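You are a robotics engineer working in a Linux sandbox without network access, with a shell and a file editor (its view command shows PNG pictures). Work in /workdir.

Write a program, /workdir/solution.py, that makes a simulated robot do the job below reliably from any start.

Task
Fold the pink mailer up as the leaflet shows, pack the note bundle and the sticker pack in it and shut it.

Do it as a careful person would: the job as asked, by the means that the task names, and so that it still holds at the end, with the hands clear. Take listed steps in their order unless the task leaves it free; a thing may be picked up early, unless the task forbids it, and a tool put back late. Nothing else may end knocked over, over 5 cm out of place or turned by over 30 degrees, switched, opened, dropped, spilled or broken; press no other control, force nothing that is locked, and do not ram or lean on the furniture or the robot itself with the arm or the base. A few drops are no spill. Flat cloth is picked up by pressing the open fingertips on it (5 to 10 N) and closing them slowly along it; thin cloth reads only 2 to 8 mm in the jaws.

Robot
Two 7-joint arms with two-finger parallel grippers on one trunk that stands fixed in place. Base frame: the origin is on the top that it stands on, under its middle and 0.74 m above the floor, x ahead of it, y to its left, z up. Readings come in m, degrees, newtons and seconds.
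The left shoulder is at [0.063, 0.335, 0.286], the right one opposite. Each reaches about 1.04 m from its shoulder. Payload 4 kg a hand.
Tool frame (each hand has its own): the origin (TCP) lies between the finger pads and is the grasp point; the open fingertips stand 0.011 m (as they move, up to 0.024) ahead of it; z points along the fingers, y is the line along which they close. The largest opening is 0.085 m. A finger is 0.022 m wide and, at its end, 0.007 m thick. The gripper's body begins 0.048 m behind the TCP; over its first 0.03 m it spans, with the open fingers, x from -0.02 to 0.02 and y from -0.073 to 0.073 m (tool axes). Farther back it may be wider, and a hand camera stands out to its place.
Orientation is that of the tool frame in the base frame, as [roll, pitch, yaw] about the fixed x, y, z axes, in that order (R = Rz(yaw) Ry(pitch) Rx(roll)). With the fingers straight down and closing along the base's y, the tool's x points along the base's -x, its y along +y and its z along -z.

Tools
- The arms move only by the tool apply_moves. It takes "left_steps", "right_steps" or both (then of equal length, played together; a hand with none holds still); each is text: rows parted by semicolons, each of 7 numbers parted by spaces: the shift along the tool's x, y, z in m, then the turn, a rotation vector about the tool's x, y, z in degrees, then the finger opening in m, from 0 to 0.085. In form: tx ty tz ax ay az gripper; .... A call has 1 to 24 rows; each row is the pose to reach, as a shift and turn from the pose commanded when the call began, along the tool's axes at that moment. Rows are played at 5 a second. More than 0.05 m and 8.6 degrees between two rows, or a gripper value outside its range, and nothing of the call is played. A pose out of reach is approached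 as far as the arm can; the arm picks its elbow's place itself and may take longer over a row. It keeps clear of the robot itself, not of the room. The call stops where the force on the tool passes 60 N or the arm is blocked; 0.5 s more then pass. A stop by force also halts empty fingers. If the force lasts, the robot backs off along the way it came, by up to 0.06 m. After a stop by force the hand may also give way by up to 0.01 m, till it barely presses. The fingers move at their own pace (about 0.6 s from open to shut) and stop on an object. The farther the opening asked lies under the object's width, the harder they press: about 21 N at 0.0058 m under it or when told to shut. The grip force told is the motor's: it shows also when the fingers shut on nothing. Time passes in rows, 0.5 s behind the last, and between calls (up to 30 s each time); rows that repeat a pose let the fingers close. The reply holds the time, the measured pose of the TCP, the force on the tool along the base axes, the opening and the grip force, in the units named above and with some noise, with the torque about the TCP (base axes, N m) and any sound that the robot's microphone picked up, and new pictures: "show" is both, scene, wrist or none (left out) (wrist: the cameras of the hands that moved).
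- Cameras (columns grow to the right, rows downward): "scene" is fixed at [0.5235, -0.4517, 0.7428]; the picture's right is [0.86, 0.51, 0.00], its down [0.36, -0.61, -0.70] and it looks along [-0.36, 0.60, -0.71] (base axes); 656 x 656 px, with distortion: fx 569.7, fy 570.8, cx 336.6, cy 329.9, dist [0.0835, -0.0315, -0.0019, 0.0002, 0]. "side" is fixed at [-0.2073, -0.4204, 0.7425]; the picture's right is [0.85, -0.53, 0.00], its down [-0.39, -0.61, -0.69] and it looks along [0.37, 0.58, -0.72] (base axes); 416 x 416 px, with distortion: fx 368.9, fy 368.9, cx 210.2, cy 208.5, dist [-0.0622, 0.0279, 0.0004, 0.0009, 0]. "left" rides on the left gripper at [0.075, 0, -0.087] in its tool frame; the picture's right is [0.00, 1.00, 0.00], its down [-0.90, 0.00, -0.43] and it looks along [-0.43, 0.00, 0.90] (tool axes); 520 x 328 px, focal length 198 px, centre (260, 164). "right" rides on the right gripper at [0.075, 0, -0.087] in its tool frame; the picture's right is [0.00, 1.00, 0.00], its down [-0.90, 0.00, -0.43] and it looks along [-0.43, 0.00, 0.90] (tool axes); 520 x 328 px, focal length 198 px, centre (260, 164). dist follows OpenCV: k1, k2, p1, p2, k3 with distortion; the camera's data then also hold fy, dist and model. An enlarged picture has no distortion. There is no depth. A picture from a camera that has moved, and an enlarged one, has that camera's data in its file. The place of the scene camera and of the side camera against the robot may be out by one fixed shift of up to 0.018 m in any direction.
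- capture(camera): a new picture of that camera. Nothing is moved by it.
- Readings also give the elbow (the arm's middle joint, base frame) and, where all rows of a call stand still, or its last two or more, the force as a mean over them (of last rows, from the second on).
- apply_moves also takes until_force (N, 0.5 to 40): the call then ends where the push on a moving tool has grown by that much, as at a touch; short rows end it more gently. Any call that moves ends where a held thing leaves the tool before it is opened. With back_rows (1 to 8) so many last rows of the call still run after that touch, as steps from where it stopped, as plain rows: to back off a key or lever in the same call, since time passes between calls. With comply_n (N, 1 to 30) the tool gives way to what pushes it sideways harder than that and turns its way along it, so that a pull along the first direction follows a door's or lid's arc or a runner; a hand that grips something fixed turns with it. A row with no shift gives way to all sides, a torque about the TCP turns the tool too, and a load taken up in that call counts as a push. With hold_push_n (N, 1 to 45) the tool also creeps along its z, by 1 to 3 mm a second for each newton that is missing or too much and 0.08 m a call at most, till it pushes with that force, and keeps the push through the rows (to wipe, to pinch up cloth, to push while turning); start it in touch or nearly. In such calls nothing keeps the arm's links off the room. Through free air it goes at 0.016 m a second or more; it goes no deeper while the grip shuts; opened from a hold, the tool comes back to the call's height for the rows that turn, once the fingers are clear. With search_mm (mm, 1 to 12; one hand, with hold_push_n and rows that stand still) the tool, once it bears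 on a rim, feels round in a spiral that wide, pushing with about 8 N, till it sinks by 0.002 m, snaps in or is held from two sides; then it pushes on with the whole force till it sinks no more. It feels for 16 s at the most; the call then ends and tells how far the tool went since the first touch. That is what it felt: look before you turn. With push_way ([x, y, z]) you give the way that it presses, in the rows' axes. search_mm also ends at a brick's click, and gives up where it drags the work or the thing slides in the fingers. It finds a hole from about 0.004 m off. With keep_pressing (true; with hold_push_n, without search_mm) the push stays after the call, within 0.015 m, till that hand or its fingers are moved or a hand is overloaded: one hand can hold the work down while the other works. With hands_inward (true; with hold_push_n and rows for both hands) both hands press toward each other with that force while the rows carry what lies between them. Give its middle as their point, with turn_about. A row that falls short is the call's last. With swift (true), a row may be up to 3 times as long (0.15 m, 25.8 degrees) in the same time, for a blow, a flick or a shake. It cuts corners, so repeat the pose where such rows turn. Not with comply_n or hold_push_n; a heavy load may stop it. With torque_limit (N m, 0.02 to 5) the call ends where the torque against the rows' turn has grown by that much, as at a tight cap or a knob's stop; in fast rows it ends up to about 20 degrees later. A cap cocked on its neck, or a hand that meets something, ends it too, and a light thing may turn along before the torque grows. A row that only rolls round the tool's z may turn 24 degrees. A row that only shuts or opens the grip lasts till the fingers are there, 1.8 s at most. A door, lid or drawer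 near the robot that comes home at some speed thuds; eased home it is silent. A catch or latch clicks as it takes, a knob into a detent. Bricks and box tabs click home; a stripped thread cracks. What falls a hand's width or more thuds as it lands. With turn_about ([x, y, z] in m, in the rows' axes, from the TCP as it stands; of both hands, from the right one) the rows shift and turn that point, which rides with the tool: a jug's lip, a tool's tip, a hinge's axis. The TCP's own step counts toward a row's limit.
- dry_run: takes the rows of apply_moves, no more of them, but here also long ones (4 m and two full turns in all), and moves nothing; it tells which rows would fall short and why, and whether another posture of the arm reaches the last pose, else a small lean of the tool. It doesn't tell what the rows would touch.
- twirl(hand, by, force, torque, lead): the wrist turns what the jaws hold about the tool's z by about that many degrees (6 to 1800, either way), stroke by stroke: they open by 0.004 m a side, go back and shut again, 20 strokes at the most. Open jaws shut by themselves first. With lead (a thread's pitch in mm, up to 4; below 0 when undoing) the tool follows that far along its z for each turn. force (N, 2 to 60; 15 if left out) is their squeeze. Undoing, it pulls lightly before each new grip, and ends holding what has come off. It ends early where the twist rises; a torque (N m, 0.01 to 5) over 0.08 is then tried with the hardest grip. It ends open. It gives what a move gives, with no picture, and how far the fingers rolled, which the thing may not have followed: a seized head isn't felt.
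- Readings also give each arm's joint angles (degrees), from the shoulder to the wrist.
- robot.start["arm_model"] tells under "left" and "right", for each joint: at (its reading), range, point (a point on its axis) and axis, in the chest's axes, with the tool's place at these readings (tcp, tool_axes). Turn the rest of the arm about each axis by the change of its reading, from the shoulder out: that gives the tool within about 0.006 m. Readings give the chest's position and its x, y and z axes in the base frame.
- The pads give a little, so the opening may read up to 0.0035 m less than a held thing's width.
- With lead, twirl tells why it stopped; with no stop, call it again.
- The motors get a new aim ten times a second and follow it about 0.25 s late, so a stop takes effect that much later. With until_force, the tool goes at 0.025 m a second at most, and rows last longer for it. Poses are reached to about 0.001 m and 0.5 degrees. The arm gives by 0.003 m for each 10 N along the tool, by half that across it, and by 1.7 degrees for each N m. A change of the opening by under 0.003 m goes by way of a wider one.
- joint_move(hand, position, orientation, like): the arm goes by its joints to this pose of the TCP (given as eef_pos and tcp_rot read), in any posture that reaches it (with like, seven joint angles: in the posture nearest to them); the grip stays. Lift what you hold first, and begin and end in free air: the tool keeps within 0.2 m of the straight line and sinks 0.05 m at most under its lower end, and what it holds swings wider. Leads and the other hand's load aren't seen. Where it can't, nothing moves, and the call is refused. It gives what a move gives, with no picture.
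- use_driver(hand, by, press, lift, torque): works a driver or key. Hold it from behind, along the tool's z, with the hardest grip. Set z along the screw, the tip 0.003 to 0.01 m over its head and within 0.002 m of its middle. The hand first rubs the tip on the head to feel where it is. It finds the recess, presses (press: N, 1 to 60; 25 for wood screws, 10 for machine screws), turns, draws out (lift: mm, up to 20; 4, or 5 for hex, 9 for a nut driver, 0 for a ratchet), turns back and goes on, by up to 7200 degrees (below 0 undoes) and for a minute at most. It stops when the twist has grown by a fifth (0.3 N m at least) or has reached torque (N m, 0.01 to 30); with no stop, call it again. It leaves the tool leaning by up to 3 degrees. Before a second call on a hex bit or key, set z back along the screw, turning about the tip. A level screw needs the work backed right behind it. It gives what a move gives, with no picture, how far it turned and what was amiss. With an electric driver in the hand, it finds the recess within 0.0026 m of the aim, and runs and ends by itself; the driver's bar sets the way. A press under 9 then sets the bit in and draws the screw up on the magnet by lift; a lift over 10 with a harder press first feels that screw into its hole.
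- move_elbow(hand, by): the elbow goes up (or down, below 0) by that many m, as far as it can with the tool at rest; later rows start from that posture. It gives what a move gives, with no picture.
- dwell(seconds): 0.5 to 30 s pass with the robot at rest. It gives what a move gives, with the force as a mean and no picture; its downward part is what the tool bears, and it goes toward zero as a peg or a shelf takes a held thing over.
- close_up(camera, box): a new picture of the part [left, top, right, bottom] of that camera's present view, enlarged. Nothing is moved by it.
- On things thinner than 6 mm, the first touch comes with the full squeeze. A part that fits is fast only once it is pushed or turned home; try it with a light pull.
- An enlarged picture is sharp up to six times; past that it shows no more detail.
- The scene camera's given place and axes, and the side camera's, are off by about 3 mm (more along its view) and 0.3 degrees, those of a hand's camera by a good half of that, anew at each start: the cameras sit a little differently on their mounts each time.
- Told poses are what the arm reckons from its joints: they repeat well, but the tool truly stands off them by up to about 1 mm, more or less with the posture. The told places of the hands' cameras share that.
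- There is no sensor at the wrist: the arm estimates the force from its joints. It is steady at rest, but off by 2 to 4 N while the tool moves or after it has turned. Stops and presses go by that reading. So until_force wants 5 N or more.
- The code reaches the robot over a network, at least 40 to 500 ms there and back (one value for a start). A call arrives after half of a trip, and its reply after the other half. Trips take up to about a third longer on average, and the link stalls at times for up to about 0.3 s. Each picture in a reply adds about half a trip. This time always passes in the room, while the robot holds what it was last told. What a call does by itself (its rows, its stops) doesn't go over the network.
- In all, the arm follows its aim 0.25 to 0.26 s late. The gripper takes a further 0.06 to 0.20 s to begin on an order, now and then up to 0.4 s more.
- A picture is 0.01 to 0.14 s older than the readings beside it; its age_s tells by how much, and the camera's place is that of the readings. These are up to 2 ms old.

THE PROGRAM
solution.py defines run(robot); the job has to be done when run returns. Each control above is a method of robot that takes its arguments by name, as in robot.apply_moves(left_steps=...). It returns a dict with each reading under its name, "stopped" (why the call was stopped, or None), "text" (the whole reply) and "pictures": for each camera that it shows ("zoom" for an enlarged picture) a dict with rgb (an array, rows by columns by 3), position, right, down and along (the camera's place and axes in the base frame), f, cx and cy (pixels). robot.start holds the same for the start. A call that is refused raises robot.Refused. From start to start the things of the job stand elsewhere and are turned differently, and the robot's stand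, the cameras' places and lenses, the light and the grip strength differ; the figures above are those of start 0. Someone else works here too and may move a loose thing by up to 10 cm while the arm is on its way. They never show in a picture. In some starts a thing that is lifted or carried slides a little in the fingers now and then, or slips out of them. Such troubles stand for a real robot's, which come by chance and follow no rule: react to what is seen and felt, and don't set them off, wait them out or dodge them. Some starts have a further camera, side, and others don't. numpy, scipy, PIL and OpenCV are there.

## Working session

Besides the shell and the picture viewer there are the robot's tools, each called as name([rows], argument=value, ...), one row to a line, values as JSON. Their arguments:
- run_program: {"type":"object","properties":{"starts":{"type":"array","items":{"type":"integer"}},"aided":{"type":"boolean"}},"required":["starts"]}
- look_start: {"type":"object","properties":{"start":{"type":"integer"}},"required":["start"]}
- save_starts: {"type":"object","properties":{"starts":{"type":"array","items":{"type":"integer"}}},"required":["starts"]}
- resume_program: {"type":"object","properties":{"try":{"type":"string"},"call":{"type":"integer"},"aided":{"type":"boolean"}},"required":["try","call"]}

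Start 0 reads:
time_s: 0.0
left_eef_pos: [0.43, 0.4566, 0.2672]
left_tcp_rot: [179.9, 0.0, -180.0]
left_wrist_force: [0.0, 0.0, 0.0]
left_moment: [0.0, 0.0, 0.0]
left_width: 0.0852
left_finger_force: 0.0
left_joint angles: [29.0, 21.6, 66.2, 99.8, -20.6, 72.2, -137.9]
left_elbow: [0.2049, 0.2599, 0.6751]
right_eef_pos: [0.3704, 0.0665, 0.2474]
right_tcp_rot: [179.9, 0.0, 179.9]
right_wrist_force: [0.0, 0.0, 0.0]
right_moment: [0.0, 0.0, 0.0]
right_width: 0.0852
right_finger_force: 0.1
right_joint angles: [51.7, 29.1, -0.2, 78.8, 0.0, 72.0, 128.1]
right_elbow: [0.1909, -0.1729, 0.6538]
chest position: [0.0001, 0.0001, 0.2857]
chest axes: [[1.0, -0.0002, 0.0], [0.0002, 1.0, 0.0], [0.0, 0.0, 1.0]]
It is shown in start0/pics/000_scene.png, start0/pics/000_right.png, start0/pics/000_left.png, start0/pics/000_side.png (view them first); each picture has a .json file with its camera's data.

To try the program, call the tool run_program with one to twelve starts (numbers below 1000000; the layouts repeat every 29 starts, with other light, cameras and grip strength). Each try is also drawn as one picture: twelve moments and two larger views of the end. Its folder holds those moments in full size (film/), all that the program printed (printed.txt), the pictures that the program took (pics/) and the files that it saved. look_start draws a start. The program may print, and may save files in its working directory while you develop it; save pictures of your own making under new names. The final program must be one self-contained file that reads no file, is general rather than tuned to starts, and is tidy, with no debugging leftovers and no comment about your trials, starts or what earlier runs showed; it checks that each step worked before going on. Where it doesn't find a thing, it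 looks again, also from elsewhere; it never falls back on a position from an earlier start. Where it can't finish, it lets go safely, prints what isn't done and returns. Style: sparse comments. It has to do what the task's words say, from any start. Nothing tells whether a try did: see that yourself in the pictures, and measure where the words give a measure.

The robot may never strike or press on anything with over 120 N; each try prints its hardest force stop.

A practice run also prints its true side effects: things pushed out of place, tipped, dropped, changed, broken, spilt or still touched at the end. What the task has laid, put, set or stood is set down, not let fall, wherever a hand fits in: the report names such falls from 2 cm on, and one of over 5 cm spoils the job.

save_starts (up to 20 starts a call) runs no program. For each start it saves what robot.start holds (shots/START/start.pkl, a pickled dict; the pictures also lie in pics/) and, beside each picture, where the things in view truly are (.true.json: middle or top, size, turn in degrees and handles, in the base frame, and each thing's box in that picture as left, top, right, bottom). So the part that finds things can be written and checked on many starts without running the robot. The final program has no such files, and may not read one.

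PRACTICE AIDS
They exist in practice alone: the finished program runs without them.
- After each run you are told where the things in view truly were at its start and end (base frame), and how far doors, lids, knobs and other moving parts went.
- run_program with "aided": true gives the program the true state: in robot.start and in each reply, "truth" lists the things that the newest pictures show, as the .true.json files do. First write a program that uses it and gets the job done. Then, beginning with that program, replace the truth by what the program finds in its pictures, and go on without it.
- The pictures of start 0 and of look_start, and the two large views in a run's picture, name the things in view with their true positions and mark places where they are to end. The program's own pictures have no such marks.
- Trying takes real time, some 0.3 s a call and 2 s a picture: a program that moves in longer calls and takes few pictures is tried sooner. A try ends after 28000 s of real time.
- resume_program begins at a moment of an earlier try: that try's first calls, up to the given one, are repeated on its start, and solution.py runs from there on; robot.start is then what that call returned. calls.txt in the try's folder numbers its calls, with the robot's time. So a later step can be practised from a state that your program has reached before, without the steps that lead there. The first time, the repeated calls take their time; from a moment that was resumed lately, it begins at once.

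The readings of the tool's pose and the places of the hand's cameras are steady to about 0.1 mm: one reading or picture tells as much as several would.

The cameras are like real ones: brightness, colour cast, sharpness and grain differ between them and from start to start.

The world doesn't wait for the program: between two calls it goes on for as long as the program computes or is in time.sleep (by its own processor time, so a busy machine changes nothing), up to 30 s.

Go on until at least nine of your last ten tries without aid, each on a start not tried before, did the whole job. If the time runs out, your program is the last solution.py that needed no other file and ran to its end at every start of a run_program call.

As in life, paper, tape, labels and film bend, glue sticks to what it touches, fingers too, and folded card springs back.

```bash
cd /workdir; ls -laR . | head -50; cat start0/pics/*.json; nproc; free -g
```

```text
.:
total 16
drwxr-xr-x  4 agent agent 4096 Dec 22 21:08 .
drwxr-xr-x 22 root  root  4096 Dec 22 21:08 ..
drwxr-xr-x  2 agent agent 4096 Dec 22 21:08 pics
drwxr-xr-x  3 agent agent 4096 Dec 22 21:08 start0

./pics:
total 8
drwxr-xr-x 2 agent agent 4096 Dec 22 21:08 .
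drwxr-xr-x 4 agent agent 4096 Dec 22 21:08 ..

./start0:
total 12
drwxr-xr-x 3 agent agent 4096 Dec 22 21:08 .
drwxr-xr-x 4 agent agent 4096 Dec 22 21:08 ..
drwxr-xr-x 2 agent agent 4096 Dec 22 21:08 pics

./start0/pics:
total 1324
drwxr-xr-x 2 agent agent   4096 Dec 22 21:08 .
drwxr-xr-x 3 agent agent   4096 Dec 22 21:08 ..
-rw-r--r-- 1 agent agent    194 Jan  1  1970 000_left.json
-rw-r--r-- 1 agent agent 224956 Jan  1  1970 000_left.png
-rw-r--r-- 1 agent agent    193 Jan  1  1970 000_right.json
-rw-r--r-- 1 agent agent 252110 Jan  1  1970 000_right.png
-rw-r--r-- 1 agent agent    277 Jan  1  1970 000_scene.json
-rw-r--r-- 1 agent agent 541208 Jan  1  1970 000_scene.png
-rw-r--r-- 1 agent agent    276 Jan  1  1970 000_side.json
-rw-r--r-- 1 agent agent 304198 Jan  1  1970 000_side.png
{"position": [0.355, 0.4555, 0.3542], "right": [-0.0012, 1.0, 0.0013], "down": [0.9022, 0.0005, 0.4313], "along": [0.4313, 0.0017, -0.9022], "f": 197.8, "cx": 260.0, "cy": 164.0, "age_s": 0.037}{"position": [0.2954, 0.0658, 0.334], "right": [0.0003, 1.0, 0.0015], "down": [0.9024, -0.001, 0.4308], "along": [0.4308, 0.0012, -0.9024], "f": 197.8, "cx": 260.0, "cy": 164.0, "age_s": 0.048}{"position": [0.5235, -0.4517, 0.7428], "right": [0.8616, 0.5077, 0.0], "down": [0.3617, -0.6139, -0.7016], "along": [-0.3562, 0.6045, -0.7126], "f": 569.7, "cx": 336.6, "cy": 329.9, "fy": 570.8, "dist": [0.0835, -0.0315, -0.0019, 0.0002, 0], "model": "radial", "age_s": 0.035}{"position": [-0.2073, -0.4204, 0.7425], "right": [0.846, -0.5332, 0.0], "down": [-0.3865, -0.6133, -0.6888], "along": [0.3672, 0.5827, -0.725], "f": 368.9, "cx": 210.2, "cy": 208.5, "fy": 368.9, "dist": [-0.0622, 0.0279, 0.0004, 0.0009, 0], "model": "radial", "age_s": 0.048}2
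               total        used        free      shared  buff/cache   available
Mem:               3           0           3           0           0           3
Swap:              0           0           0
```

View /workdir/start0/pics/000_scene.png

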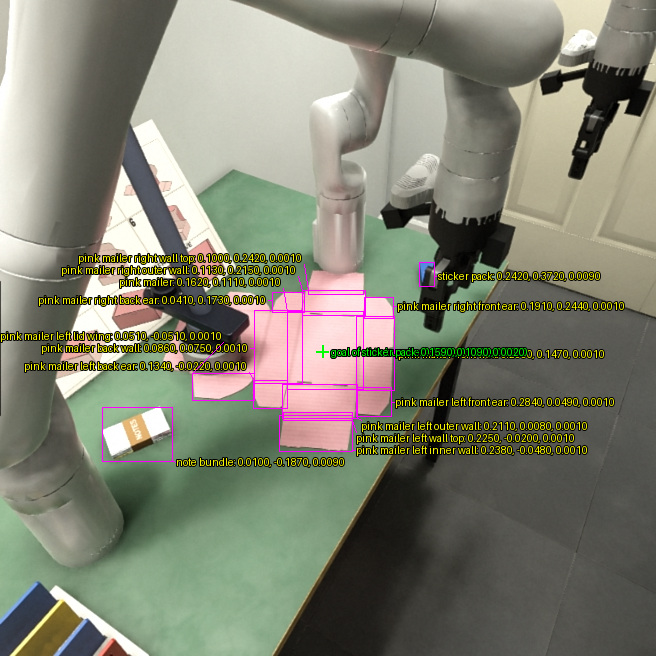

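View /workdir/start0/pics/000_right.png

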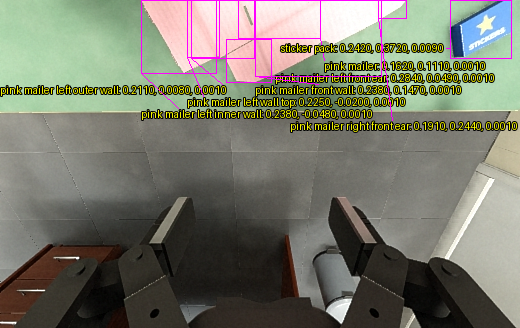

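View /workdir/start0/pics/000_left.png

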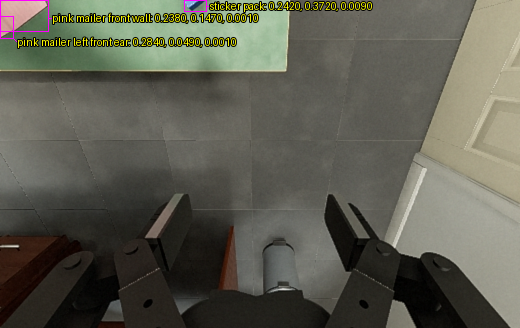

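View /workdir/start0/pics/000_side.png

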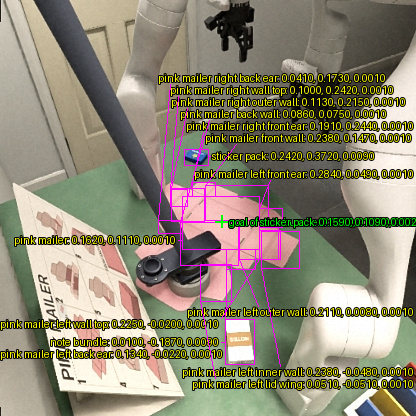

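save_starts(starts=[0,1,2,3,4,5,6,7,8,9,10,11,12,13,14])

```text
shots/0: start.pkl, pics/000_scene.true.json, pics/000_right.true.json, pics/000_left.true.json, pics/000_side.true.json
shots/1: start.pkl, pics/000_scene.true.json, pics/000_right.true.json, pics/000_left.true.json, pics/000_side.true.json
shots/2: start.pkl, pics/000_scene.true.json, pics/000_right.true.json, pics/000_left.true.json, pics/000_side.true.json
shots/3: start.pkl, pics/000_scene.true.json, pics/000_right.true.json, pics/000_left.true.json, pics/000_side.true.json
shots/4: start.pkl, pics/000_scene.true.json, pics/000_right.true.json, pics/000_left.true.json, pics/000_side.true.json
shots/5: start.pkl, pics/000_scene.true.json, pics/000_right.true.json, pics/000_left.true.json, pics/000_side.true.json
shots/6: start.pkl, pics/000_scene.true.json, pics/000_right.true.json, pics/000_left.true.json, pics/000_side.true.json
shots/7: start.pkl, pics/000_scene.true.json, pics/000_right.true.json, pics/000_left.true.json, pics/000_side.true.json
shots/8: start.pkl, pics/000_scene.true.json, pics/000_right.true.json, pics/000_left.true.json, pics/000_side.true.json
shots/9: start.pkl, pics/000_scene.true.json, pics/000_right.true.json, pics/000_left.true.json, pics/000_side.true.json
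shots/10: start.pkl, pics/000_scene.true.json, pics/000_right.true.json, pics/000_left.true.json, pics/000_side.true.json
shots/11: start.pkl, pics/000_scene.true.json, pics/000_right.true.json, pics/000_left.true.json, pics/000_side.true.json
shots/12: start.pkl, pics/000_scene.true.json, pics/000_right.true.json, pics/000_left.true.json, pics/000_side.true.json
shots/13: start.pkl, pics/000_scene.true.json, pics/000_right.true.json, pics/000_left.true.json, pics/000_side.true.json
shots/14: start.pkl, pics/000_scene.true.json, pics/000_right.true.json, pics/000_left.true.json, pics/000_side.true.json
```

```bash
cd /workdir; ls -R shots | head -40; cat shots/0/pics/*scene*.true.json; python3 -c "
import pickle
d=pickle.load(open('shots/0/start.pkl','rb'))
for k,v in d.items():
    if k!='pictures': print(k,v)
"; python3 -V; pip list 2>/dev/null
```

```text
shots:
0
1
10
11
12
13
14
2
3
4
5
6
7
8
9

shots/0:
pics
start.pkl

shots/0/pics:
000_left.json
000_left.png
000_left.true.json
000_right.json
000_right.png
000_right.true.json
000_scene.json
000_scene.png
000_scene.true.json
000_side.json
000_side.png
000_side.true.json

shots/1:
pics
start.pkl

shots/1/pics:
{"time_s": 0.0, "things": [{"name": "pink mailer", "centre": [0.162, 0.111, 0.001], "size": [0.171, 0.112, 0.002], "yaw": 115.0, "tilt": 0, "foot_top_z": [0.0, 0.002], "box": [287, 311, 363, 389]}, {"name": "note bundle", "centre": [0.01, -0.187, 0.009], "size": [0.086, 0.049, 0.017], "yaw": 61.0, "tilt": 0, "foot_top_z": [0.0, 0.017], "box": [102, 407, 172, 461]}, {"name": "pink mailer inside", "top": [0.159, 0.109, 0.002], "size": [0.132, 0.086], "yaw": 115.0}, {"name": "sticker pack", "centre": [0.242, 0.372, 0.009], "size": [0.06, 0.044, 0.017], "yaw": 120.0, "tilt": 0, "foot_top_z": [0.0, 0.017], "box":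 [419, 262, 434, 286]}, {"name": "pink mailer left front ear", "centre": [0.284, 0.049, 0.001], "handles": [[0.288, 0.03, 0.001]], "moves": "turns", "axis": [-0.9, -0.43, 0.0], "pivot": [0.275, 0.072, 0.001], "now": -0.0, "shut_open": [90.0, 0.0], "box": [356, 387, 391, 416]}, {"name": "pink mailer front wall", "centre": [0.238, 0.147, 0.001], "moves": "turns", "axis": [0.43, -0.9, 0.0], "pivot": [0.213, 0.135, 0.001], "now": 0.0, "shut_open": [90.0, 0.0], "box": [356, 316, 394, 390]}, {"name": "pink mailer left outer wall", "centre": [0.211, 0.008, 0.001], "moves": "turns", "axis": [-0.9, -0.43, 0.0], "pivot": [0.199, 0.034, 0.001], "now": -0.0, "shut_open": [90.0, 0.0], "box": [282, 384, 357, 418]}, {"name": "pink mailer left wall top", "centre": [0.225, -0.02, 0.001], "moves": "turns", "axis": [-0.9, -0.43, 0.0], "pivot": [0.223, -0.018, 0.001], "now": 0.0, "shut_open": [90.0, 0.0], "box": [283, 412, 352, 420]}, {"name": "pink mailer left inner wall", "centre": [0.238, -0.048, 0.001], "handles": [[0.246, -0.066, 0.001]], "moves": "turns", "axis": [-0.9, -0.43, 0.0], "pivot": [0.226, -0.022, 0.001], "now": 0.0, "shut_open": [90.0, 0.0], "box": [279, 415, 352, 451]}, {"name": "pink mailer right front ear", "centre": [0.191, 0.244, 0.001], "handles": [[0.179, 0.26, 0.001]], "moves": "turns", "axis": [0.9, 0.43, 0.0], "pivot": [0.203, 0.223, 0.001], "now": -0.0, "shut_open": [90.0, 0.0], "box": [364, 297, 393, 318]}, {"name": "pink mailer left back ear", "centre": [0.134, -0.022, 0.001], "handles": [[0.146, -0.038, 0.001]], "moves": "turns", "axis": [-0.9, -0.43, 0.0], "pivot": [0.121, -0.001, 0.001], "now": 0.0, "shut_open": [90.0, 0.0], "box": [253, 380, 287, 408]}, {"name": "pink mailer back wall", "centre": [0.086, 0.075, 0.001], "moves": "turns", "axis": [-0.43, 0.9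, 0.0], "pivot": [0.112, 0.087, 0.001], "now": -0.0, "shut_open": [90.0, 0.0], "box": [254, 310, 302, 383]}, {"name": "pink mailer right outer wall", "centre": [0.113, 0.215, 0.001], "moves": "turns", "axis": [0.9, 0.43, 0.0], "pivot": [0.126, 0.189, 0.001], "now": -0.0, "shut_open": [90.0, 0.0], "box": [302, 290, 365, 315]}, {"name": "pink mailer right wall top", "centre": [0.1, 0.242, 0.001], "moves": "turns", "axis": [0.9, 0.43, 0.0], "pivot": [0.101, 0.24, 0.001], "now": 0.0, "shut_open": [90.0, 0.0], "box": [308, 290, 363, 294]}, {"name": "pink mailer left lid wing", "centre": [0.051, -0.051, 0.001], "handles": [[0.049, -0.074, 0.001]], "moves": "turns", "axis": [-0.9, -0.43, 0.0], "pivot": [0.045, -0.03, 0.001], "now": 0.0, "shut_open": [90.0, 0.0], "box": [192, 373, 254, 400]}, {"name": "pink mailer right back ear", "centre": [0.041, 0.173, 0.001], "handles": [[0.036, 0.192, 0.001]], "moves": "turns", "axis": [0.9, 0.43, 0.0], "pivot": [0.05, 0.15, 0.001], "now": 0.0, "shut_open": [90.0, 0.0], "box": [272, 292, 304, 312]}]}stopped None
text time_s: 0.0
left_eef_pos: [0.43, 0.4566, 0.2672]
left_tcp_rot: [179.9, 0.0, -180.0]
left_wrist_force: [0.0, 0.0, 0.0]
left_moment: [0.0, 0.0, 0.0]
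left_width: 0.0852
left_finger_force: 0.0
left_joint angles: [29.0, 21.6, 66.2, 99.8, -20.6, 72.2, -137.9]
left_elbow: [0.2049, 0.2599, 0.6751]
right_eef_pos: [0.3704, 0.0665, 0.2474]
right_tcp_rot: [179.9, 0.0, 179.9]
right_wrist_force: [0.0, 0.0, 0.0]
right_moment: [0.0, 0.0, 0.0]
right_width: 0.0852
right_finger_force: 0.1
right_joint angles: [51.7, 29.1, -0.2, 78.8, 0.0, 72.0, 128.1]
right_elbow: [0.1909, -0.1729, 0.6538]
chest position: [0.0001, 0.0001, 0.2857]
chest axes: [[1.0, -0.0002, 0.0], [0.0002, 1.0, 0.0], [0.0, 0.0, 1.0]]
time_s 0.0
left_eef_pos [0.43, 0.4566, 0.2672]
left_tcp_rot [179.9, 0.0, -180.0]
left_wrist_force [0.0, 0.0, 0.0]
left_moment [0.0, 0.0, 0.0]
left_width 0.0852
left_finger_force 0.0
left_joint angles [29.0, 21.6, 66.2, 99.8, -20.6, 72.2, -137.9]
left_elbow [0.2049, 0.2599, 0.6751]
right_eef_pos [0.3704, 0.0665, 0.2474]
right_tcp_rot [179.9, 0.0, 179.9]
right_wrist_force [0.0, 0.0, 0.0]
right_moment [0.0, 0.0, 0.0]
right_width 0.0852
right_finger_force 0.1
right_joint angles [51.7, 29.1, -0.2, 78.8, 0.0, 72.0, 128.1]
right_elbow [0.1909, -0.1729, 0.6538]
chest position [0.0001, 0.0001, 0.2857]
chest axes [[1.0, -0.0002, 0.0], [0.0002, 1.0, 0.0], [0.0, 0.0, 1.0]]
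arm_model {'left': {'at': [28.99, 21.56, 66.15, 99.82, -20.61, 72.19, -137.87], 'range': [[-175.0, 175.0], [-126.0, 126.0], [-175.0, 175.0], [2.0, 145.0], [-175.0, 175.0], [-117.0, 117.0], [-175.0, 175.0]], 'point': [[0.06, 0.33, -0.1283], [0.0626, 0.3347, 0.0], [0.1333, 0.3028, 0.1957], [0.2045, 0.2604, 0.3892], [0.3551, 0.3888, 0.3235], [0.43, 0.4564, 0.2912], [0.4301, 0.4564, 0.1237]], 'axis': [[0.0, 0.0, -1.0], [0.4847, 0.8747, 0.0], [0.3215, -0.1781, 0.93], [-0.5481, 0.7659, 0.3361], [0.706, 0.6391, -0.3051], [-0.6709, 0.7416, 0.001], [0.0, 0.0013, -1.0]], 'slides': [False, False, False, False, False, False, False], 'tcp': [0.4301, 0.4566, -0.0183], 'tool_axes': [[-1.0, -0.0001, 0.0], [-0.0001, 1.0, 0.0013], [0.0, 0.0013, -1.0]]}, 'right': {'at': [51.66, 29.07, -0.16, 78.85, 0.01, 72.04, 128.13], 'range': [[-175.0, 175.0], [-126.0, 126.0], [-175.0, 175.0], [2.0, 145.0], [-175.0, 175.0], [-117.0, 117.0], [-175.0, 175.0]], 'point': [[0.06, -0.33, -0.1283], [0.0642, -0.3333, 0.0], [0.1326, -0.2571, 0.1839], [0.191, -0.173, 0.3678], [0.3086, -0.0131, 0.3037], [0.3707, 0.0662, 0.2711], [0.3705, 0.0665, 0.1036]], 'axis': [[0.0, 0.0, 1.0], [-0.7844, 0.6203, 0.0], [-0.3014, -0.3811, -0.874], [-0.7859, 0.6184, 0.0014], [-0.5881, -0.748, 0.3076], [-0.7859, 0.6184, 0.0012], [0.0005, -0.0013, 1.0]], 'slides': [False, False, False, False, False, False, False], 'tcp': [0.3704, 0.0667, -0.0384], 'tool_axes': [[-1.0, 0.0011, 0.0006], [0.0011, 1.0, 0.0013], [-0.0005, 0.0013, -1.0]]}}
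Python 3.13.15
```

save_starts(starts=[15,16,17,18,19,20,21,22,23,24,25,26,27,28])

```text
shots/15: start.pkl, pics/000_scene.true.json, pics/000_right.true.json, pics/000_left.true.json, pics/000_side.true.json
shots/16: start.pkl, pics/000_scene.true.json, pics/000_right.true.json, pics/000_left.true.json, pics/000_side.true.json
shots/17: start.pkl, pics/000_scene.true.json, pics/000_right.true.json, pics/000_left.true.json, pics/000_side.true.json
shots/18: start.pkl, pics/000_scene.true.json, pics/000_right.true.json, pics/000_left.true.json, pics/000_side.true.json
shots/19: start.pkl, pics/000_scene.true.json, pics/000_right.true.json, pics/000_left.true.json, pics/000_side.true.json
shots/20: start.pkl, pics/000_scene.true.json, pics/000_right.true.json, pics/000_left.true.json, pics/000_side.true.json
shots/21: start.pkl, pics/000_scene.true.json, pics/000_right.true.json, pics/000_left.true.json, pics/000_side.true.json
shots/22: start.pkl, pics/000_scene.true.json, pics/000_right.true.json, pics/000_left.true.json, pics/000_side.true.json
shots/23: start.pkl, pics/000_scene.true.json, pics/000_right.true.json, pics/000_left.true.json, pics/000_side.true.json
shots/24: start.pkl, pics/000_scene.true.json, pics/000_right.true.json, pics/000_left.true.json, pics/000_side.true.json
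shots/25: start.pkl, pics/000_scene.true.json, pics/000_right.true.json, pics/000_left.true.json, pics/000_side.true.json
shots/26: start.pkl, pics/000_scene.true.json, pics/000_right.true.json, pics/000_left.true.json, pics/000_side.true.json
shots/27: start.pkl, pics/000_scene.true.json, pics/000_right.true.json, pics/000_left.true.json, pics/000_side.true.json
shots/28: start.pkl, pics/000_scene.true.json, pics/000_right.true.json, pics/000_left.true.json, pics/000_side.true.json
```

```bash
cd /workdir; mkdir -p tmp; cat > tmp/mont.py <<'E'
import sys
from PIL import Image
def mont(files,out,cols,size=None):
    ims=[Image.open(f).convert('RGB') for f in files]
    if size: ims=[i.resize((size,int(size*i.height/i.width)),Image.LANCZOS) for i in ims]
    w=max(i.width for i in ims);h=max(i.height for i in ims)
    rows=(len(ims)+cols-1)//cols
    M=Image.new('RGB',(w*cols,h*rows))
    for k,i in enumerate(ims): M.paste(i,((k%cols)*w,(k//cols)*h))
    M.save(out)
if __name__=='__main__':
    mont(sys.argv[4:],sys.argv[1],int(sys.argv[2]),int(sys.argv[3]))
E
python3 tmp/mont.py tmp/m.png 3 600 shots/{0,1,2,3,4,5}/pics/000_scene.png
python3 - <<'E'
import json,glob,pickle
for s in range(15):
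    T={}
    for f in glob.glob(f'/workdir/shots/{s}/pics/*.true.json'):
        for t in json.load(open(f))['things']: T[t['name']]=t
    d=pickle.load(open(f'/workdir/shots/{s}/start.pkl','rb'))
    print(s,len(T),[(n,T[n].get('centre'),T[n].get('size'),T[n].get('yaw')) for n in T if 'moves' not in T[n]], d['left_eef_pos'],d['right_eef_pos'],d['chest position'],d['pictures']['scene']['position'])
E
python3 -c "
import importlib
for m in 'numpy scipy PIL cv2 matplotlib mujoco numba torch sklearn'.split():
    try: print(m, importlib.import_module(m).__version__)
    except Exception as e: print(m,'no')
"; which gcc g++ cc
```

```text
0 16 [('pink mailer', [0.162, 0.111, 0.001], [0.171, 0.112, 0.002], 115.0), ('note bundle', [0.01, -0.187, 0.009], [0.086, 0.049, 0.017], 61.0), ('pink mailer inside', None, [0.132, 0.086], 115.0), ('sticker pack', [0.242, 0.372, 0.009], [0.06, 0.044, 0.017], 120.0)] [0.43, 0.4566, 0.2672] [0.3704, 0.0665, 0.2474] [0.0001, 0.0001, 0.2857] [ 0.5235 -0.4517  0.7428]
1 15 [('pink mailer', [0.19, -0.013, 0.001], [0.171, 0.112, 0.002], 107.0), ('note bundle', [0.194, -0.315, 0.009], [0.086, 0.049, 0.017], -5.0), ('pink mailer inside', None, [0.132, 0.086], 107.0), ('sticker pack', [0.049, 0.224, 0.009], [0.06, 0.044, 0.017], 14.0), ('slotted wall', [0.222, -0.545, 0.044], [0.073, 0.004, 0.075], 90.0)] [0.4488, 0.0978, 0.26] [0.5462, -0.3846, 0.266] [-0.0, -0.0, 0.286] [0.9556 0.735  0.7889]
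2 14 [('pink mailer', [0.175, 0.03, 0.001], [0.171, 0.112, 0.002], 71.0), ('note bundle', [0.158, -0.209, 0.01], [0.086, 0.049, 0.017], -137.0), ('pink mailer inside', None, [0.132, 0.086], 71.0), ('sticker pack', [0.196, 0.334, 0.009], [0.06, 0.044, 0.017], -152.0)] [0.4783, 0.3491, 0.2803] [0.4586, -0.0368, 0.2481] [0.0, -0.0001, 0.2857] [ 0.6065 -0.4789  0.7035]
3 16 [('pink mailer', [0.133, -0.026, 0.001], [0.171, 0.112, 0.002], -81.0), ('note bundle', [0.23, 0.253, 0.009], [0.086, 0.049, 0.017], -2.0), ('pink mailer inside', None, [0.132, 0.086], -81.0), ('sticker pack', [0.27, -0.215, 0.009], [0.06, 0.044, 0.017], 0.0), ('leaflet', [0.52, -0.096, 0.133], [0.42, 0.193, 0.265], -91.0)] [0.4144, 0.1998, 0.3113] [0.4665, -0.2789, 0.3019] [-0.0001, 0.0002, 0.2857] [-0.0283 -0.4759  0.8565]
4 16 [('pink mailer', [0.247, 0.014, 0.001], [0.171, 0.112, 0.002], 117.0), ('note bundle', [0.316, -0.253, 0.009], [0.086, 0.049, 0.017], 122.0), ('pink mailer inside', None, [0.132, 0.086], 117.0), ('sticker pack', [0.282, 0.353, 0.009], [0.06, 0.044, 0.017], 136.0)] [0.4534, 0.2998, 0.2619] [0.4393, -0.134, 0.2713] [-0.0002, -0.0001, 0.2856] [ 0.7564 -0.8532  0.8284]
5 10 [('pink mailer', [0.177, 0.057, 0.001], [0.171, 0.112, 0.002], 119.0), ('note bundle', [0.065, -0.195, 0.009], [0.086, 0.049, 0.017], -158.0), ('pink mailer inside', None, [0.132, 0.086], 119.0), ('sticker pack', [0.259, 0.275, 0.009], [0.06, 0.044, 0.017], -1.0)] [0.4051, 0.3632, 0.2905] [0.5344, -0.0932, 0.2496] [-0.0001, 0.0001, 0.2859] [ 0.6562 -0.3882  0.7473]
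6 16 [('pink mailer', [0.279, 0.023, 0.001], [0.171, 0.112, 0.002], 69.0), ('note bundle', [0.199, -0.245, 0.009], [0.086, 0.049, 0.017], 1.0), ('pink mailer inside', None, [0.132, 0.086], 69.0), ('sticker pack', [0.155, 0.344, 0.009], [0.06, 0.044, 0.017], 3.0)] [0.4837, 0.2478, 0.2776] [0.4408, -0.1309, 0.2659] [-0.0001, 0.0001, 0.2857] [ 0.447  -0.5371  0.6949]
7 14 [('pink mailer', [0.195, 0.089, 0.001], [0.171, 0.112, 0.002], 108.0), ('note bundle', [0.201, -0.236, 0.009], [0.086, 0.049, 0.017], -35.0), ('pink mailer inside', None, [0.132, 0.086], 108.0), ('sticker pack', [0.168, 0.388, 0.009], [0.06, 0.044, 0.017], -16.0)] [0.4282, 0.4581, 0.3123] [0.3763, -0.0075, 0.3137] [0.0001, 0.0001, 0.2857] [ 0.622  -0.5518  0.6246]
8 16 [('pink mailer', [0.133, -0.003, 0.001], [0.171, 0.112, 0.002], -99.0), ('note bundle', [0.285, 0.257, 0.009], [0.086, 0.049, 0.017], -114.0), ('pink mailer inside', None, [0.132, 0.086], -99.0), ('sticker pack', [0.201, -0.226, 0.009], [0.06, 0.044, 0.017], 29.0), ('leaflet', [0.507, 0.084, 0.133], [0.42, 0.193, 0.265], -84.0)] [0.4085, 0.2119, 0.3403] [0.4359, -0.1456, 0.3054] [0.0001, -0.0001, 0.2858] [-0.2257  0.4235  0.7342]
9 10 [('pink mailer', [0.158, 0.135, 0.001], [0.171, 0.112, 0.002], 51.0), ('note bundle', [0.036, -0.139, 0.009], [0.086, 0.049, 0.017], -117.0), ('pink mailer inside', None, [0.132, 0.086], 51.0), ('sticker pack', [0.167, 0.364, 0.009], [0.06, 0.044, 0.017], -114.0)] [0.4741, 0.5546, 0.2936] [0.4527, 0.0834, 0.2941] [-0.0, 0.0001, 0.2859] [ 0.9469 -0.4691  0.951 ]
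10 16 [('pink mailer', [0.265, -0.001, 0.001], [0.171, 0.112, 0.002], 84.0), ('note bundle', [0.295, -0.275, 0.009], [0.086, 0.049, 0.017], -23.0), ('pink mailer inside', None, [0.132, 0.086], 84.0), ('sticker pack', [0.179, 0.212, 0.009], [0.06, 0.044, 0.017], 109.0), ('slotted wall', [0.272, -0.495, 0.044], [0.073, 0.004, 0.075], 90.0)] [0.4451, 0.1182, 0.2687] [0.4843, -0.2473, 0.3086] [0.0001, -0.0, 0.2858] [0.4541 0.6076 0.6593]
11 9 [('pink mailer', [0.132, -0.033, 0.001], [0.171, 0.112, 0.002], -88.0), ('note bundle', [0.121, 0.209, 0.01], [0.086, 0.049, 0.017], 95.0), ('pink mailer inside', None, [0.132, 0.086], -88.0), ('sticker pack', [0.21, -0.363, 0.009], [0.06, 0.044, 0.017], -60.0), ('leaflet', [0.506, -0.063, 0.133], [0.42, 0.193, 0.265], -85.0)] [0.544, -0.0011, 0.3266] [0.5401, -0.4353, 0.2881] [-0.0001, -0.0001, 0.2858] [-0.5511  0.6648  1.4622]
12 14 [('pink mailer', [0.189, -0.017, 0.001], [0.171, 0.112, 0.002], 66.0), ('note bundle', [0.193, -0.307, 0.009], [0.086, 0.049, 0.017], -119.0), ('pink mailer inside', None, [0.132, 0.086], 66.0), ('sticker pack', [0.177, 0.257, 0.009], [0.06, 0.044, 0.017], 144.0)] [0.4462, 0.1142, 0.2975] [0.4875, -0.2406, 0.2455] [-0.0, 0.0, 0.2857] [0.4832 0.5322 0.705 ]
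13 15 [('pink mailer', [0.131, -0.135, 0.001], [0.171, 0.112, 0.002], -101.0), ('note bundle', [0.171, 0.278, 0.009], [0.086, 0.049, 0.017], -125.0), ('pink mailer inside', None, [0.132, 0.086], -101.0), ('sticker pack', [0.217, -0.363, 0.009], [0.06, 0.044, 0.017], 57.0), ('leaflet', [0.515, -0.098, 0.133], [0.42, 0.193, 0.265], -90.0)] [0.4532, -0.0785, 0.2917] [0.4198, -0.4642, 0.3037] [0.0001, 0.0002, 0.2857] [ 0.2996 -0.6752  0.8531]
14 10 [('pink mailer', [0.192, 0.043, 0.001], [0.171, 0.112, 0.002], 91.0), ('note bundle', [0.097, -0.192, 0.009], [0.086, 0.049, 0.017], -105.0), ('pink mailer inside', None, [0.132, 0.086], 91.0), ('sticker pack', [0.293, 0.305, 0.009], [0.06, 0.044, 0.017], 49.0)] [0.4792, 0.3936, 0.3131] [0.4527, -0.0762, 0.3387] [0.0, 0.0001, 0.2856] [ 0.609  -0.5093  0.6953]
numpy 2.3.5
scipy 1.16.1
PIL 12.3.0
cv2 4.12.0
matplotlib no
mujoco 3.10.0
numba no
torch no
sklearn nowhich: no gcc in (/usr/local/sbin:/usr/local/bin:/usr/sbin:/usr/bin:/sbin:/bin)
which: no g++ in (/usr/local/sbin:/usr/local/bin:/usr/sbin:/usr/bin:/sbin:/bin)
which: no cc in (/usr/local/sbin:/usr/local/bin:/usr/sbin:/usr/bin:/sbin:/bin)
```

View /workdir/tmp/m.png

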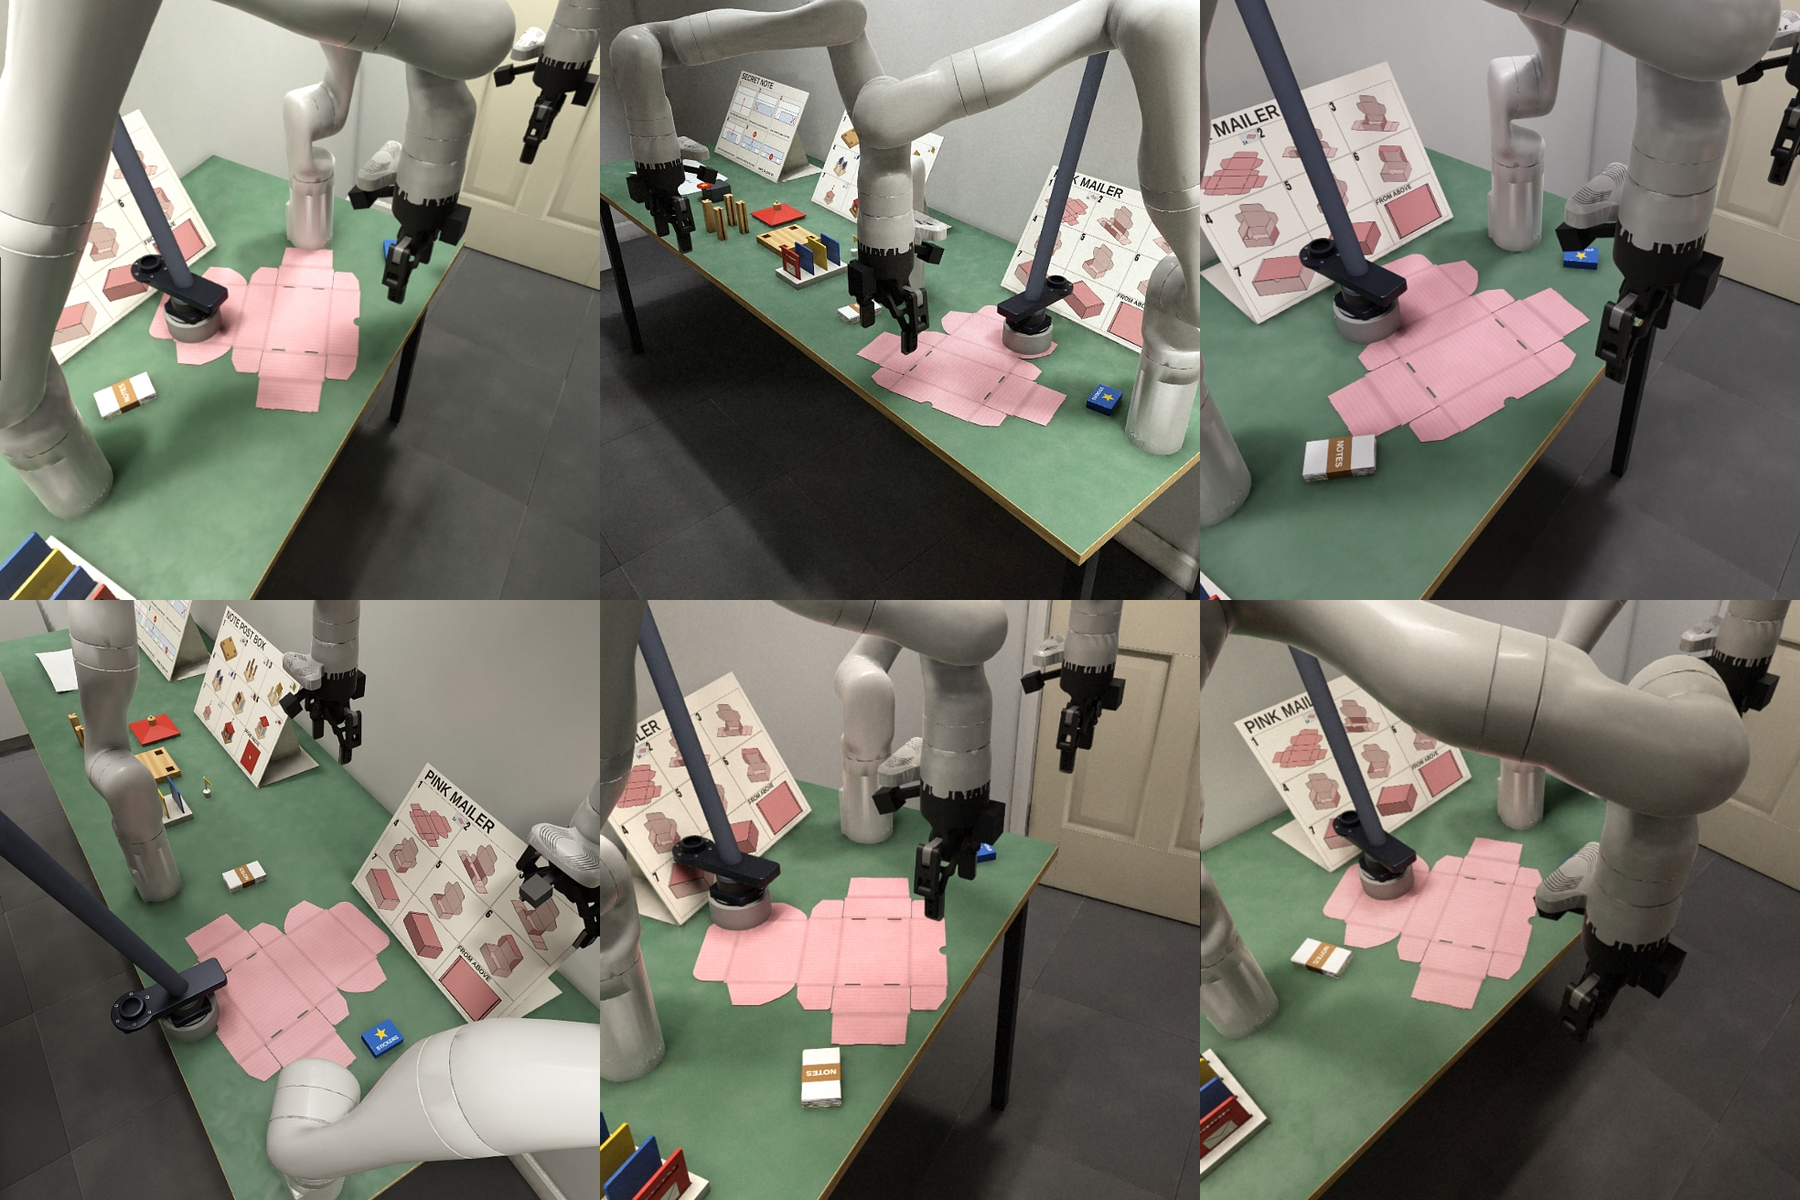

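```bash
cd /workdir; python3 - <<'E'
import json,glob,pickle,numpy as np
allT={}
for s in range(29):
    T={}
    for f in glob.glob(f'/workdir/shots/{s}/pics/*.true.json'):
        for t in json.load(open(f))['things']: T[t['name']]=t
    d=pickle.load(open(f'/workdir/shots/{s}/start.pkl','rb'))
    g=lambda n:(T[n]['centre'][:2],T[n]['yaw']) if n in T else None
    print(s,g('pink mailer'),g('note bundle'),g('sticker pack'),g('leaflet'),list(d['pictures']).count('side'),d['pictures']['scene']['position'],d['pictures']['scene']['rgb'].shape[:2],d['pictures']['scene']['f'], d['pictures']['left']['f'], d['arm_model']['left']['point'][0])
    m=T['pink mailer'];c=np.array(m['centre']);a=np.radians(m['yaw']);R=np.array([[np.cos(a),-np.sin(a),0],[np.sin(a),np.cos(a),0],[0,0,1]])
    for n,t in T.items():
        if 'moves' in t and 'mailer' in n:
            allT.setdefault(n,[]).append(np.r_[R.T@(t['centre']-c),R.T@(t['pivot']-c),R.T@np.array(t['axis']),R.T@(t['handles'][0]-c) if 'handles' in t else [0,0,0],t['shut_open']])
np.set_printoptions(precision=4,suppress=True,linewidth=200)
for n,v in sorted(allT.items()): print(n[12:],len(v),np.mean(v,0))
E
python3 tmp/mont.py tmp/m.png 3 600 shots/{6,8,9,10,11,13}/pics/000_scene.png
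```

```text
0 ([0.162, 0.111], 115.0) ([0.01, -0.187], 61.0) ([0.242, 0.372], 120.0) None 1 [ 0.5235 -0.4517  0.7428] (656, 656) 569.7 197.8 [0.06, 0.33, -0.1283]
1 ([0.19, -0.013], 107.0) ([0.194, -0.315], -5.0) ([0.049, 0.224], 14.0) None 1 [0.9556 0.735  0.7889] (656, 656) 745.3 197.8 [0.06, 0.33, -0.1283]
2 ([0.175, 0.03], 71.0) ([0.158, -0.209], -137.0) ([0.196, 0.334], -152.0) None 1 [ 0.6065 -0.4789  0.7035] (656, 656) 681.2 197.8 [0.06, 0.33, -0.1283]
3 ([0.133, -0.026], -81.0) ([0.23, 0.253], -2.0) ([0.27, -0.215], 0.0) ([0.52, -0.096], -91.0) 1 [-0.0283 -0.4759  0.8565] (656, 656) 550.8 197.8 [0.06, 0.33, -0.1283]
4 ([0.247, 0.014], 117.0) ([0.316, -0.253], 122.0) ([0.282, 0.353], 136.0) None 1 [ 0.7564 -0.8532  0.8284] (656, 656) 885.3 197.8 [0.06, 0.33, -0.1283]
5 ([0.177, 0.057], 119.0) ([0.065, -0.195], -158.0) ([0.259, 0.275], -1.0) None 1 [ 0.6562 -0.3882  0.7473] (656, 656) 571.7 197.8 [0.06, 0.33, -0.1283]
6 ([0.279, 0.023], 69.0) ([0.199, -0.245], 1.0) ([0.155, 0.344], 3.0) None 1 [ 0.447  -0.5371  0.6949] (656, 656) 607.5 197.8 [0.06, 0.33, -0.1283]
7 ([0.195, 0.089], 108.0) ([0.201, -0.236], -35.0) ([0.168, 0.388], -16.0) None 1 [ 0.622  -0.5518  0.6246] (656, 656) 631.9 197.8 [0.06, 0.33, -0.1283]
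8 ([0.133, -0.003], -99.0) ([0.285, 0.257], -114.0) ([0.201, -0.226], 29.0) ([0.507, 0.084], -84.0) 1 [-0.2257  0.4235  0.7342] (656, 656) 589.3 197.8 [0.06, 0.33, -0.1283]
9 ([0.158, 0.135], 51.0) ([0.036, -0.139], -117.0) ([0.167, 0.364], -114.0) None 1 [ 0.9469 -0.4691  0.951 ] (656, 656) 724.3 197.8 [0.06, 0.33, -0.1283]
10 ([0.265, -0.001], 84.0) ([0.295, -0.275], -23.0) ([0.179, 0.212], 109.0) None 1 [0.4541 0.6076 0.6593] (656, 656) 639.3 197.8 [0.06, 0.33, -0.1283]
11 ([0.132, -0.033], -88.0) ([0.121, 0.209], 95.0) ([0.21, -0.363], -60.0) ([0.506, -0.063], -85.0) 1 [-0.5511  0.6648  1.4622] (656, 656) 885.3 197.8 [0.06, 0.33, -0.1283]
12 ([0.189, -0.017], 66.0) ([0.193, -0.307], -119.0) ([0.177, 0.257], 144.0) None 1 [0.4832 0.5322 0.705 ] (656, 656) 783.2 197.8 [0.06, 0.33, -0.1283]
13 ([0.131, -0.135], -101.0) ([0.171, 0.278], -125.0) ([0.217, -0.363], 57.0) ([0.515, -0.098], -90.0) 1 [ 0.2996 -0.6752  0.8531] (656, 656) 821.8 197.8 [0.06, 0.33, -0.1283]
14 ([0.192, 0.043], 91.0) ([0.097, -0.192], -105.0) ([0.293, 0.305], 49.0) None 1 [ 0.609  -0.5093  0.6953] (656, 656) 554.1 197.8 [0.06, 0.33, -0.1283]
15 ([0.167, 0.068], 69.0) ([0.256, -0.279], -100.0) ([0.22, 0.334], 118.0) None 1 [ 0.5228 -0.6318  0.645 ] (656, 656) 706.8 197.8 [0.06, 0.33, -0.1283]
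16 ([0.128, -0.114], -101.0) ([0.21, 0.207], 96.0) ([0.234, -0.424], -81.0) ([0.504, -0.172], -92.0) 1 [-0.1397  0.4811  0.6961] (656, 656) 629.1 197.8 [0.06, 0.33, -0.1283]
17 ([0.167, -0.08], 61.0) ([0.167, -0.296], 45.0) ([0.191, 0.268], -175.0) None 1 [0.5974 0.4961 0.7806] (656, 656) 702.0 197.8 [0.06, 0.33, -0.1283]
18 ([0.212, 0.079], 67.0) ([0.144, -0.218], 69.0) ([0.24, 0.339], -8.0) None 1 [ 1.017  -0.9946  1.0687] (656, 656) 885.3 197.8 [0.06, 0.33, -0.1283]
19 ([0.212, 0.073], 63.0) ([0.154, -0.248], 94.0) ([0.26, 0.398], -141.0) None 1 [ 0.8254 -0.8059  0.8335] (656, 656) 845.5 197.8 [0.06, 0.33, -0.1283]
20 ([0.236, 0.04], 100.0) ([0.156, -0.256], -118.0) ([0.234, 0.376], 87.0) None 1 [ 0.5936 -0.5972  0.6097] (656, 656) 622.6 197.8 [0.06, 0.33, -0.1283]
21 ([0.177, 0.118], 117.0) ([0.201, -0.292], -21.0) ([0.249, 0.361], 49.0) None 1 [ 0.5993 -0.4549  0.8584] (656, 656) 681.9 197.8 [0.06, 0.33, -0.1283]
22 ([0.207, -0.016], 104.0) ([0.267, -0.304], 13.0) ([0.04, 0.203], -133.0) None 1 [ 0.5692 -0.7062  0.6148] (656, 656) 772.4 197.8 [0.06, 0.33, -0.1283]
23 ([0.226, 0.066], 70.0) ([0.104, -0.181], -40.0) ([0.318, 0.37], -1.0) None 1 [ 0.8476 -0.6659  0.8922] (656, 656) 758.6 197.8 [0.06, 0.33, -0.1283]
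24 ([0.201, -0.034], 87.0) ([0.236, -0.314], 73.0) ([0.2, 0.343], -81.0) None 1 [-0.1519  0.5067  0.8375] (656, 656) 581.7 197.8 [0.06, 0.33, -0.1283]
25 ([0.162, -0.074], 96.0) ([0.161, -0.319], 68.0) ([0.233, 0.264], -48.0) None 1 [0.5019 0.6127 0.7313] (656, 656) 766.1 197.8 [0.06, 0.33, -0.1283]
26 ([0.156, 0.136], 120.0) ([0.157, -0.185], -4.0) ([0.156, 0.417], 87.0) None 1 [-0.205  -0.2603  0.9357] (656, 656) 669.4 197.8 [0.06, 0.33, -0.1283]
27 ([0.166, 0.001], 59.0) ([0.216, -0.353], -99.0) ([0.144, 0.259], -35.0) None 1 [ 0.5543 -0.613   0.7014] (656, 656) 740.8 197.8 [0.06, 0.33, -0.1283]
28 ([0.212, -0.016], 84.0) ([0.27, -0.386], -47.0) ([0.202, 0.329], -153.0) None 1 [0.506  0.5212 0.8284] (656, 656) 601.6 197.8 [0.06, 0.33, -0.1283]
back wall 18 [-0.      0.0844  0.     -0.0001  0.056   0.      0.9998  0.      0.      0.      0.      0.     90.      0.    ]
front wall 24 [-0.     -0.0841  0.     -0.     -0.0559  0.     -0.9992 -0.0016  0.      0.      0.      0.     90.      0.    ]
left back ear 13 [-0.108   0.083   0.     -0.0834  0.0851  0.      0.0005  0.9993  0.     -0.1275  0.0791  0.     90.      0.    ]
left front ear 24 [-0.108  -0.0829  0.     -0.0835 -0.085   0.     -0.0016  0.9992  0.     -0.1274 -0.079   0.     90.      0.    ]
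left inner wall 22 [-0.1757  0.0001  0.     -0.1475  0.0001  0.     -0.0002  0.9996  0.     -0.1959  0.0001  0.     90.      0.    ]
left lid wing 10 [-0.0986  0.1697  0.     -0.0773  0.1668  0.      0.0011  0.9998  0.     -0.1183  0.1814  0.     90.      0.    ]
left outer wall 23 [-0.1145  0.0001  0.     -0.0857  0.      0.     -0.0005  0.9997  0.      0.      0.      0.     90.      0.    ]
left wall top 22 [-0.1452  0.0001  0.     -0.1428  0.0001  0.     -0.0002  0.9996  0.      0.      0.      0.     90.      0.    ]
lid 6 [ 0.0004  0.1678  0.      0.0003  0.1129  0.      1.0001 -0.0028  0.      0.      0.      0.     90.      0.    ]
right back ear 16 [ 0.108   0.0829  0.      0.0833  0.085   0.      0.0006 -0.9993  0.      0.1274  0.0789  0.     90.      0.    ]
right front ear 24 [ 0.1082 -0.0828  0.      0.0835 -0.0849  0.      0.0016 -0.9992  0.      0.1274 -0.0788  0.     90.      0.    ]
right inner wall 19 [ 0.1756  0.0001  0.      0.1477  0.      0.      0.0009 -0.9992  0.      0.1959  0.0001  0.     90.      0.    ]
right lid wing 6 [ 0.0989  0.1694  0.      0.0776  0.1669  0.     -0.0011 -1.0009  0.      0.1187  0.1811  0.     90.      0.    ]
right outer wall 23 [ 0.1145  0.0001  0.      0.0857  0.      0.      0.0011 -0.9993  0.      0.      0.      0.     90.      0.    ]
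right wall top 20 [ 0.1452  0.0002  0.      0.1427  0.0001  0.      0.0015 -0.9989  0.      0.      0.      0.     90.      0.    ]
tuck flap 5 [ 0.0004  0.2479  0.      0.0004  0.2224  0.      1.0007 -0.0027  0.      0.0004  0.2655  0.     90.      0.    ]
```

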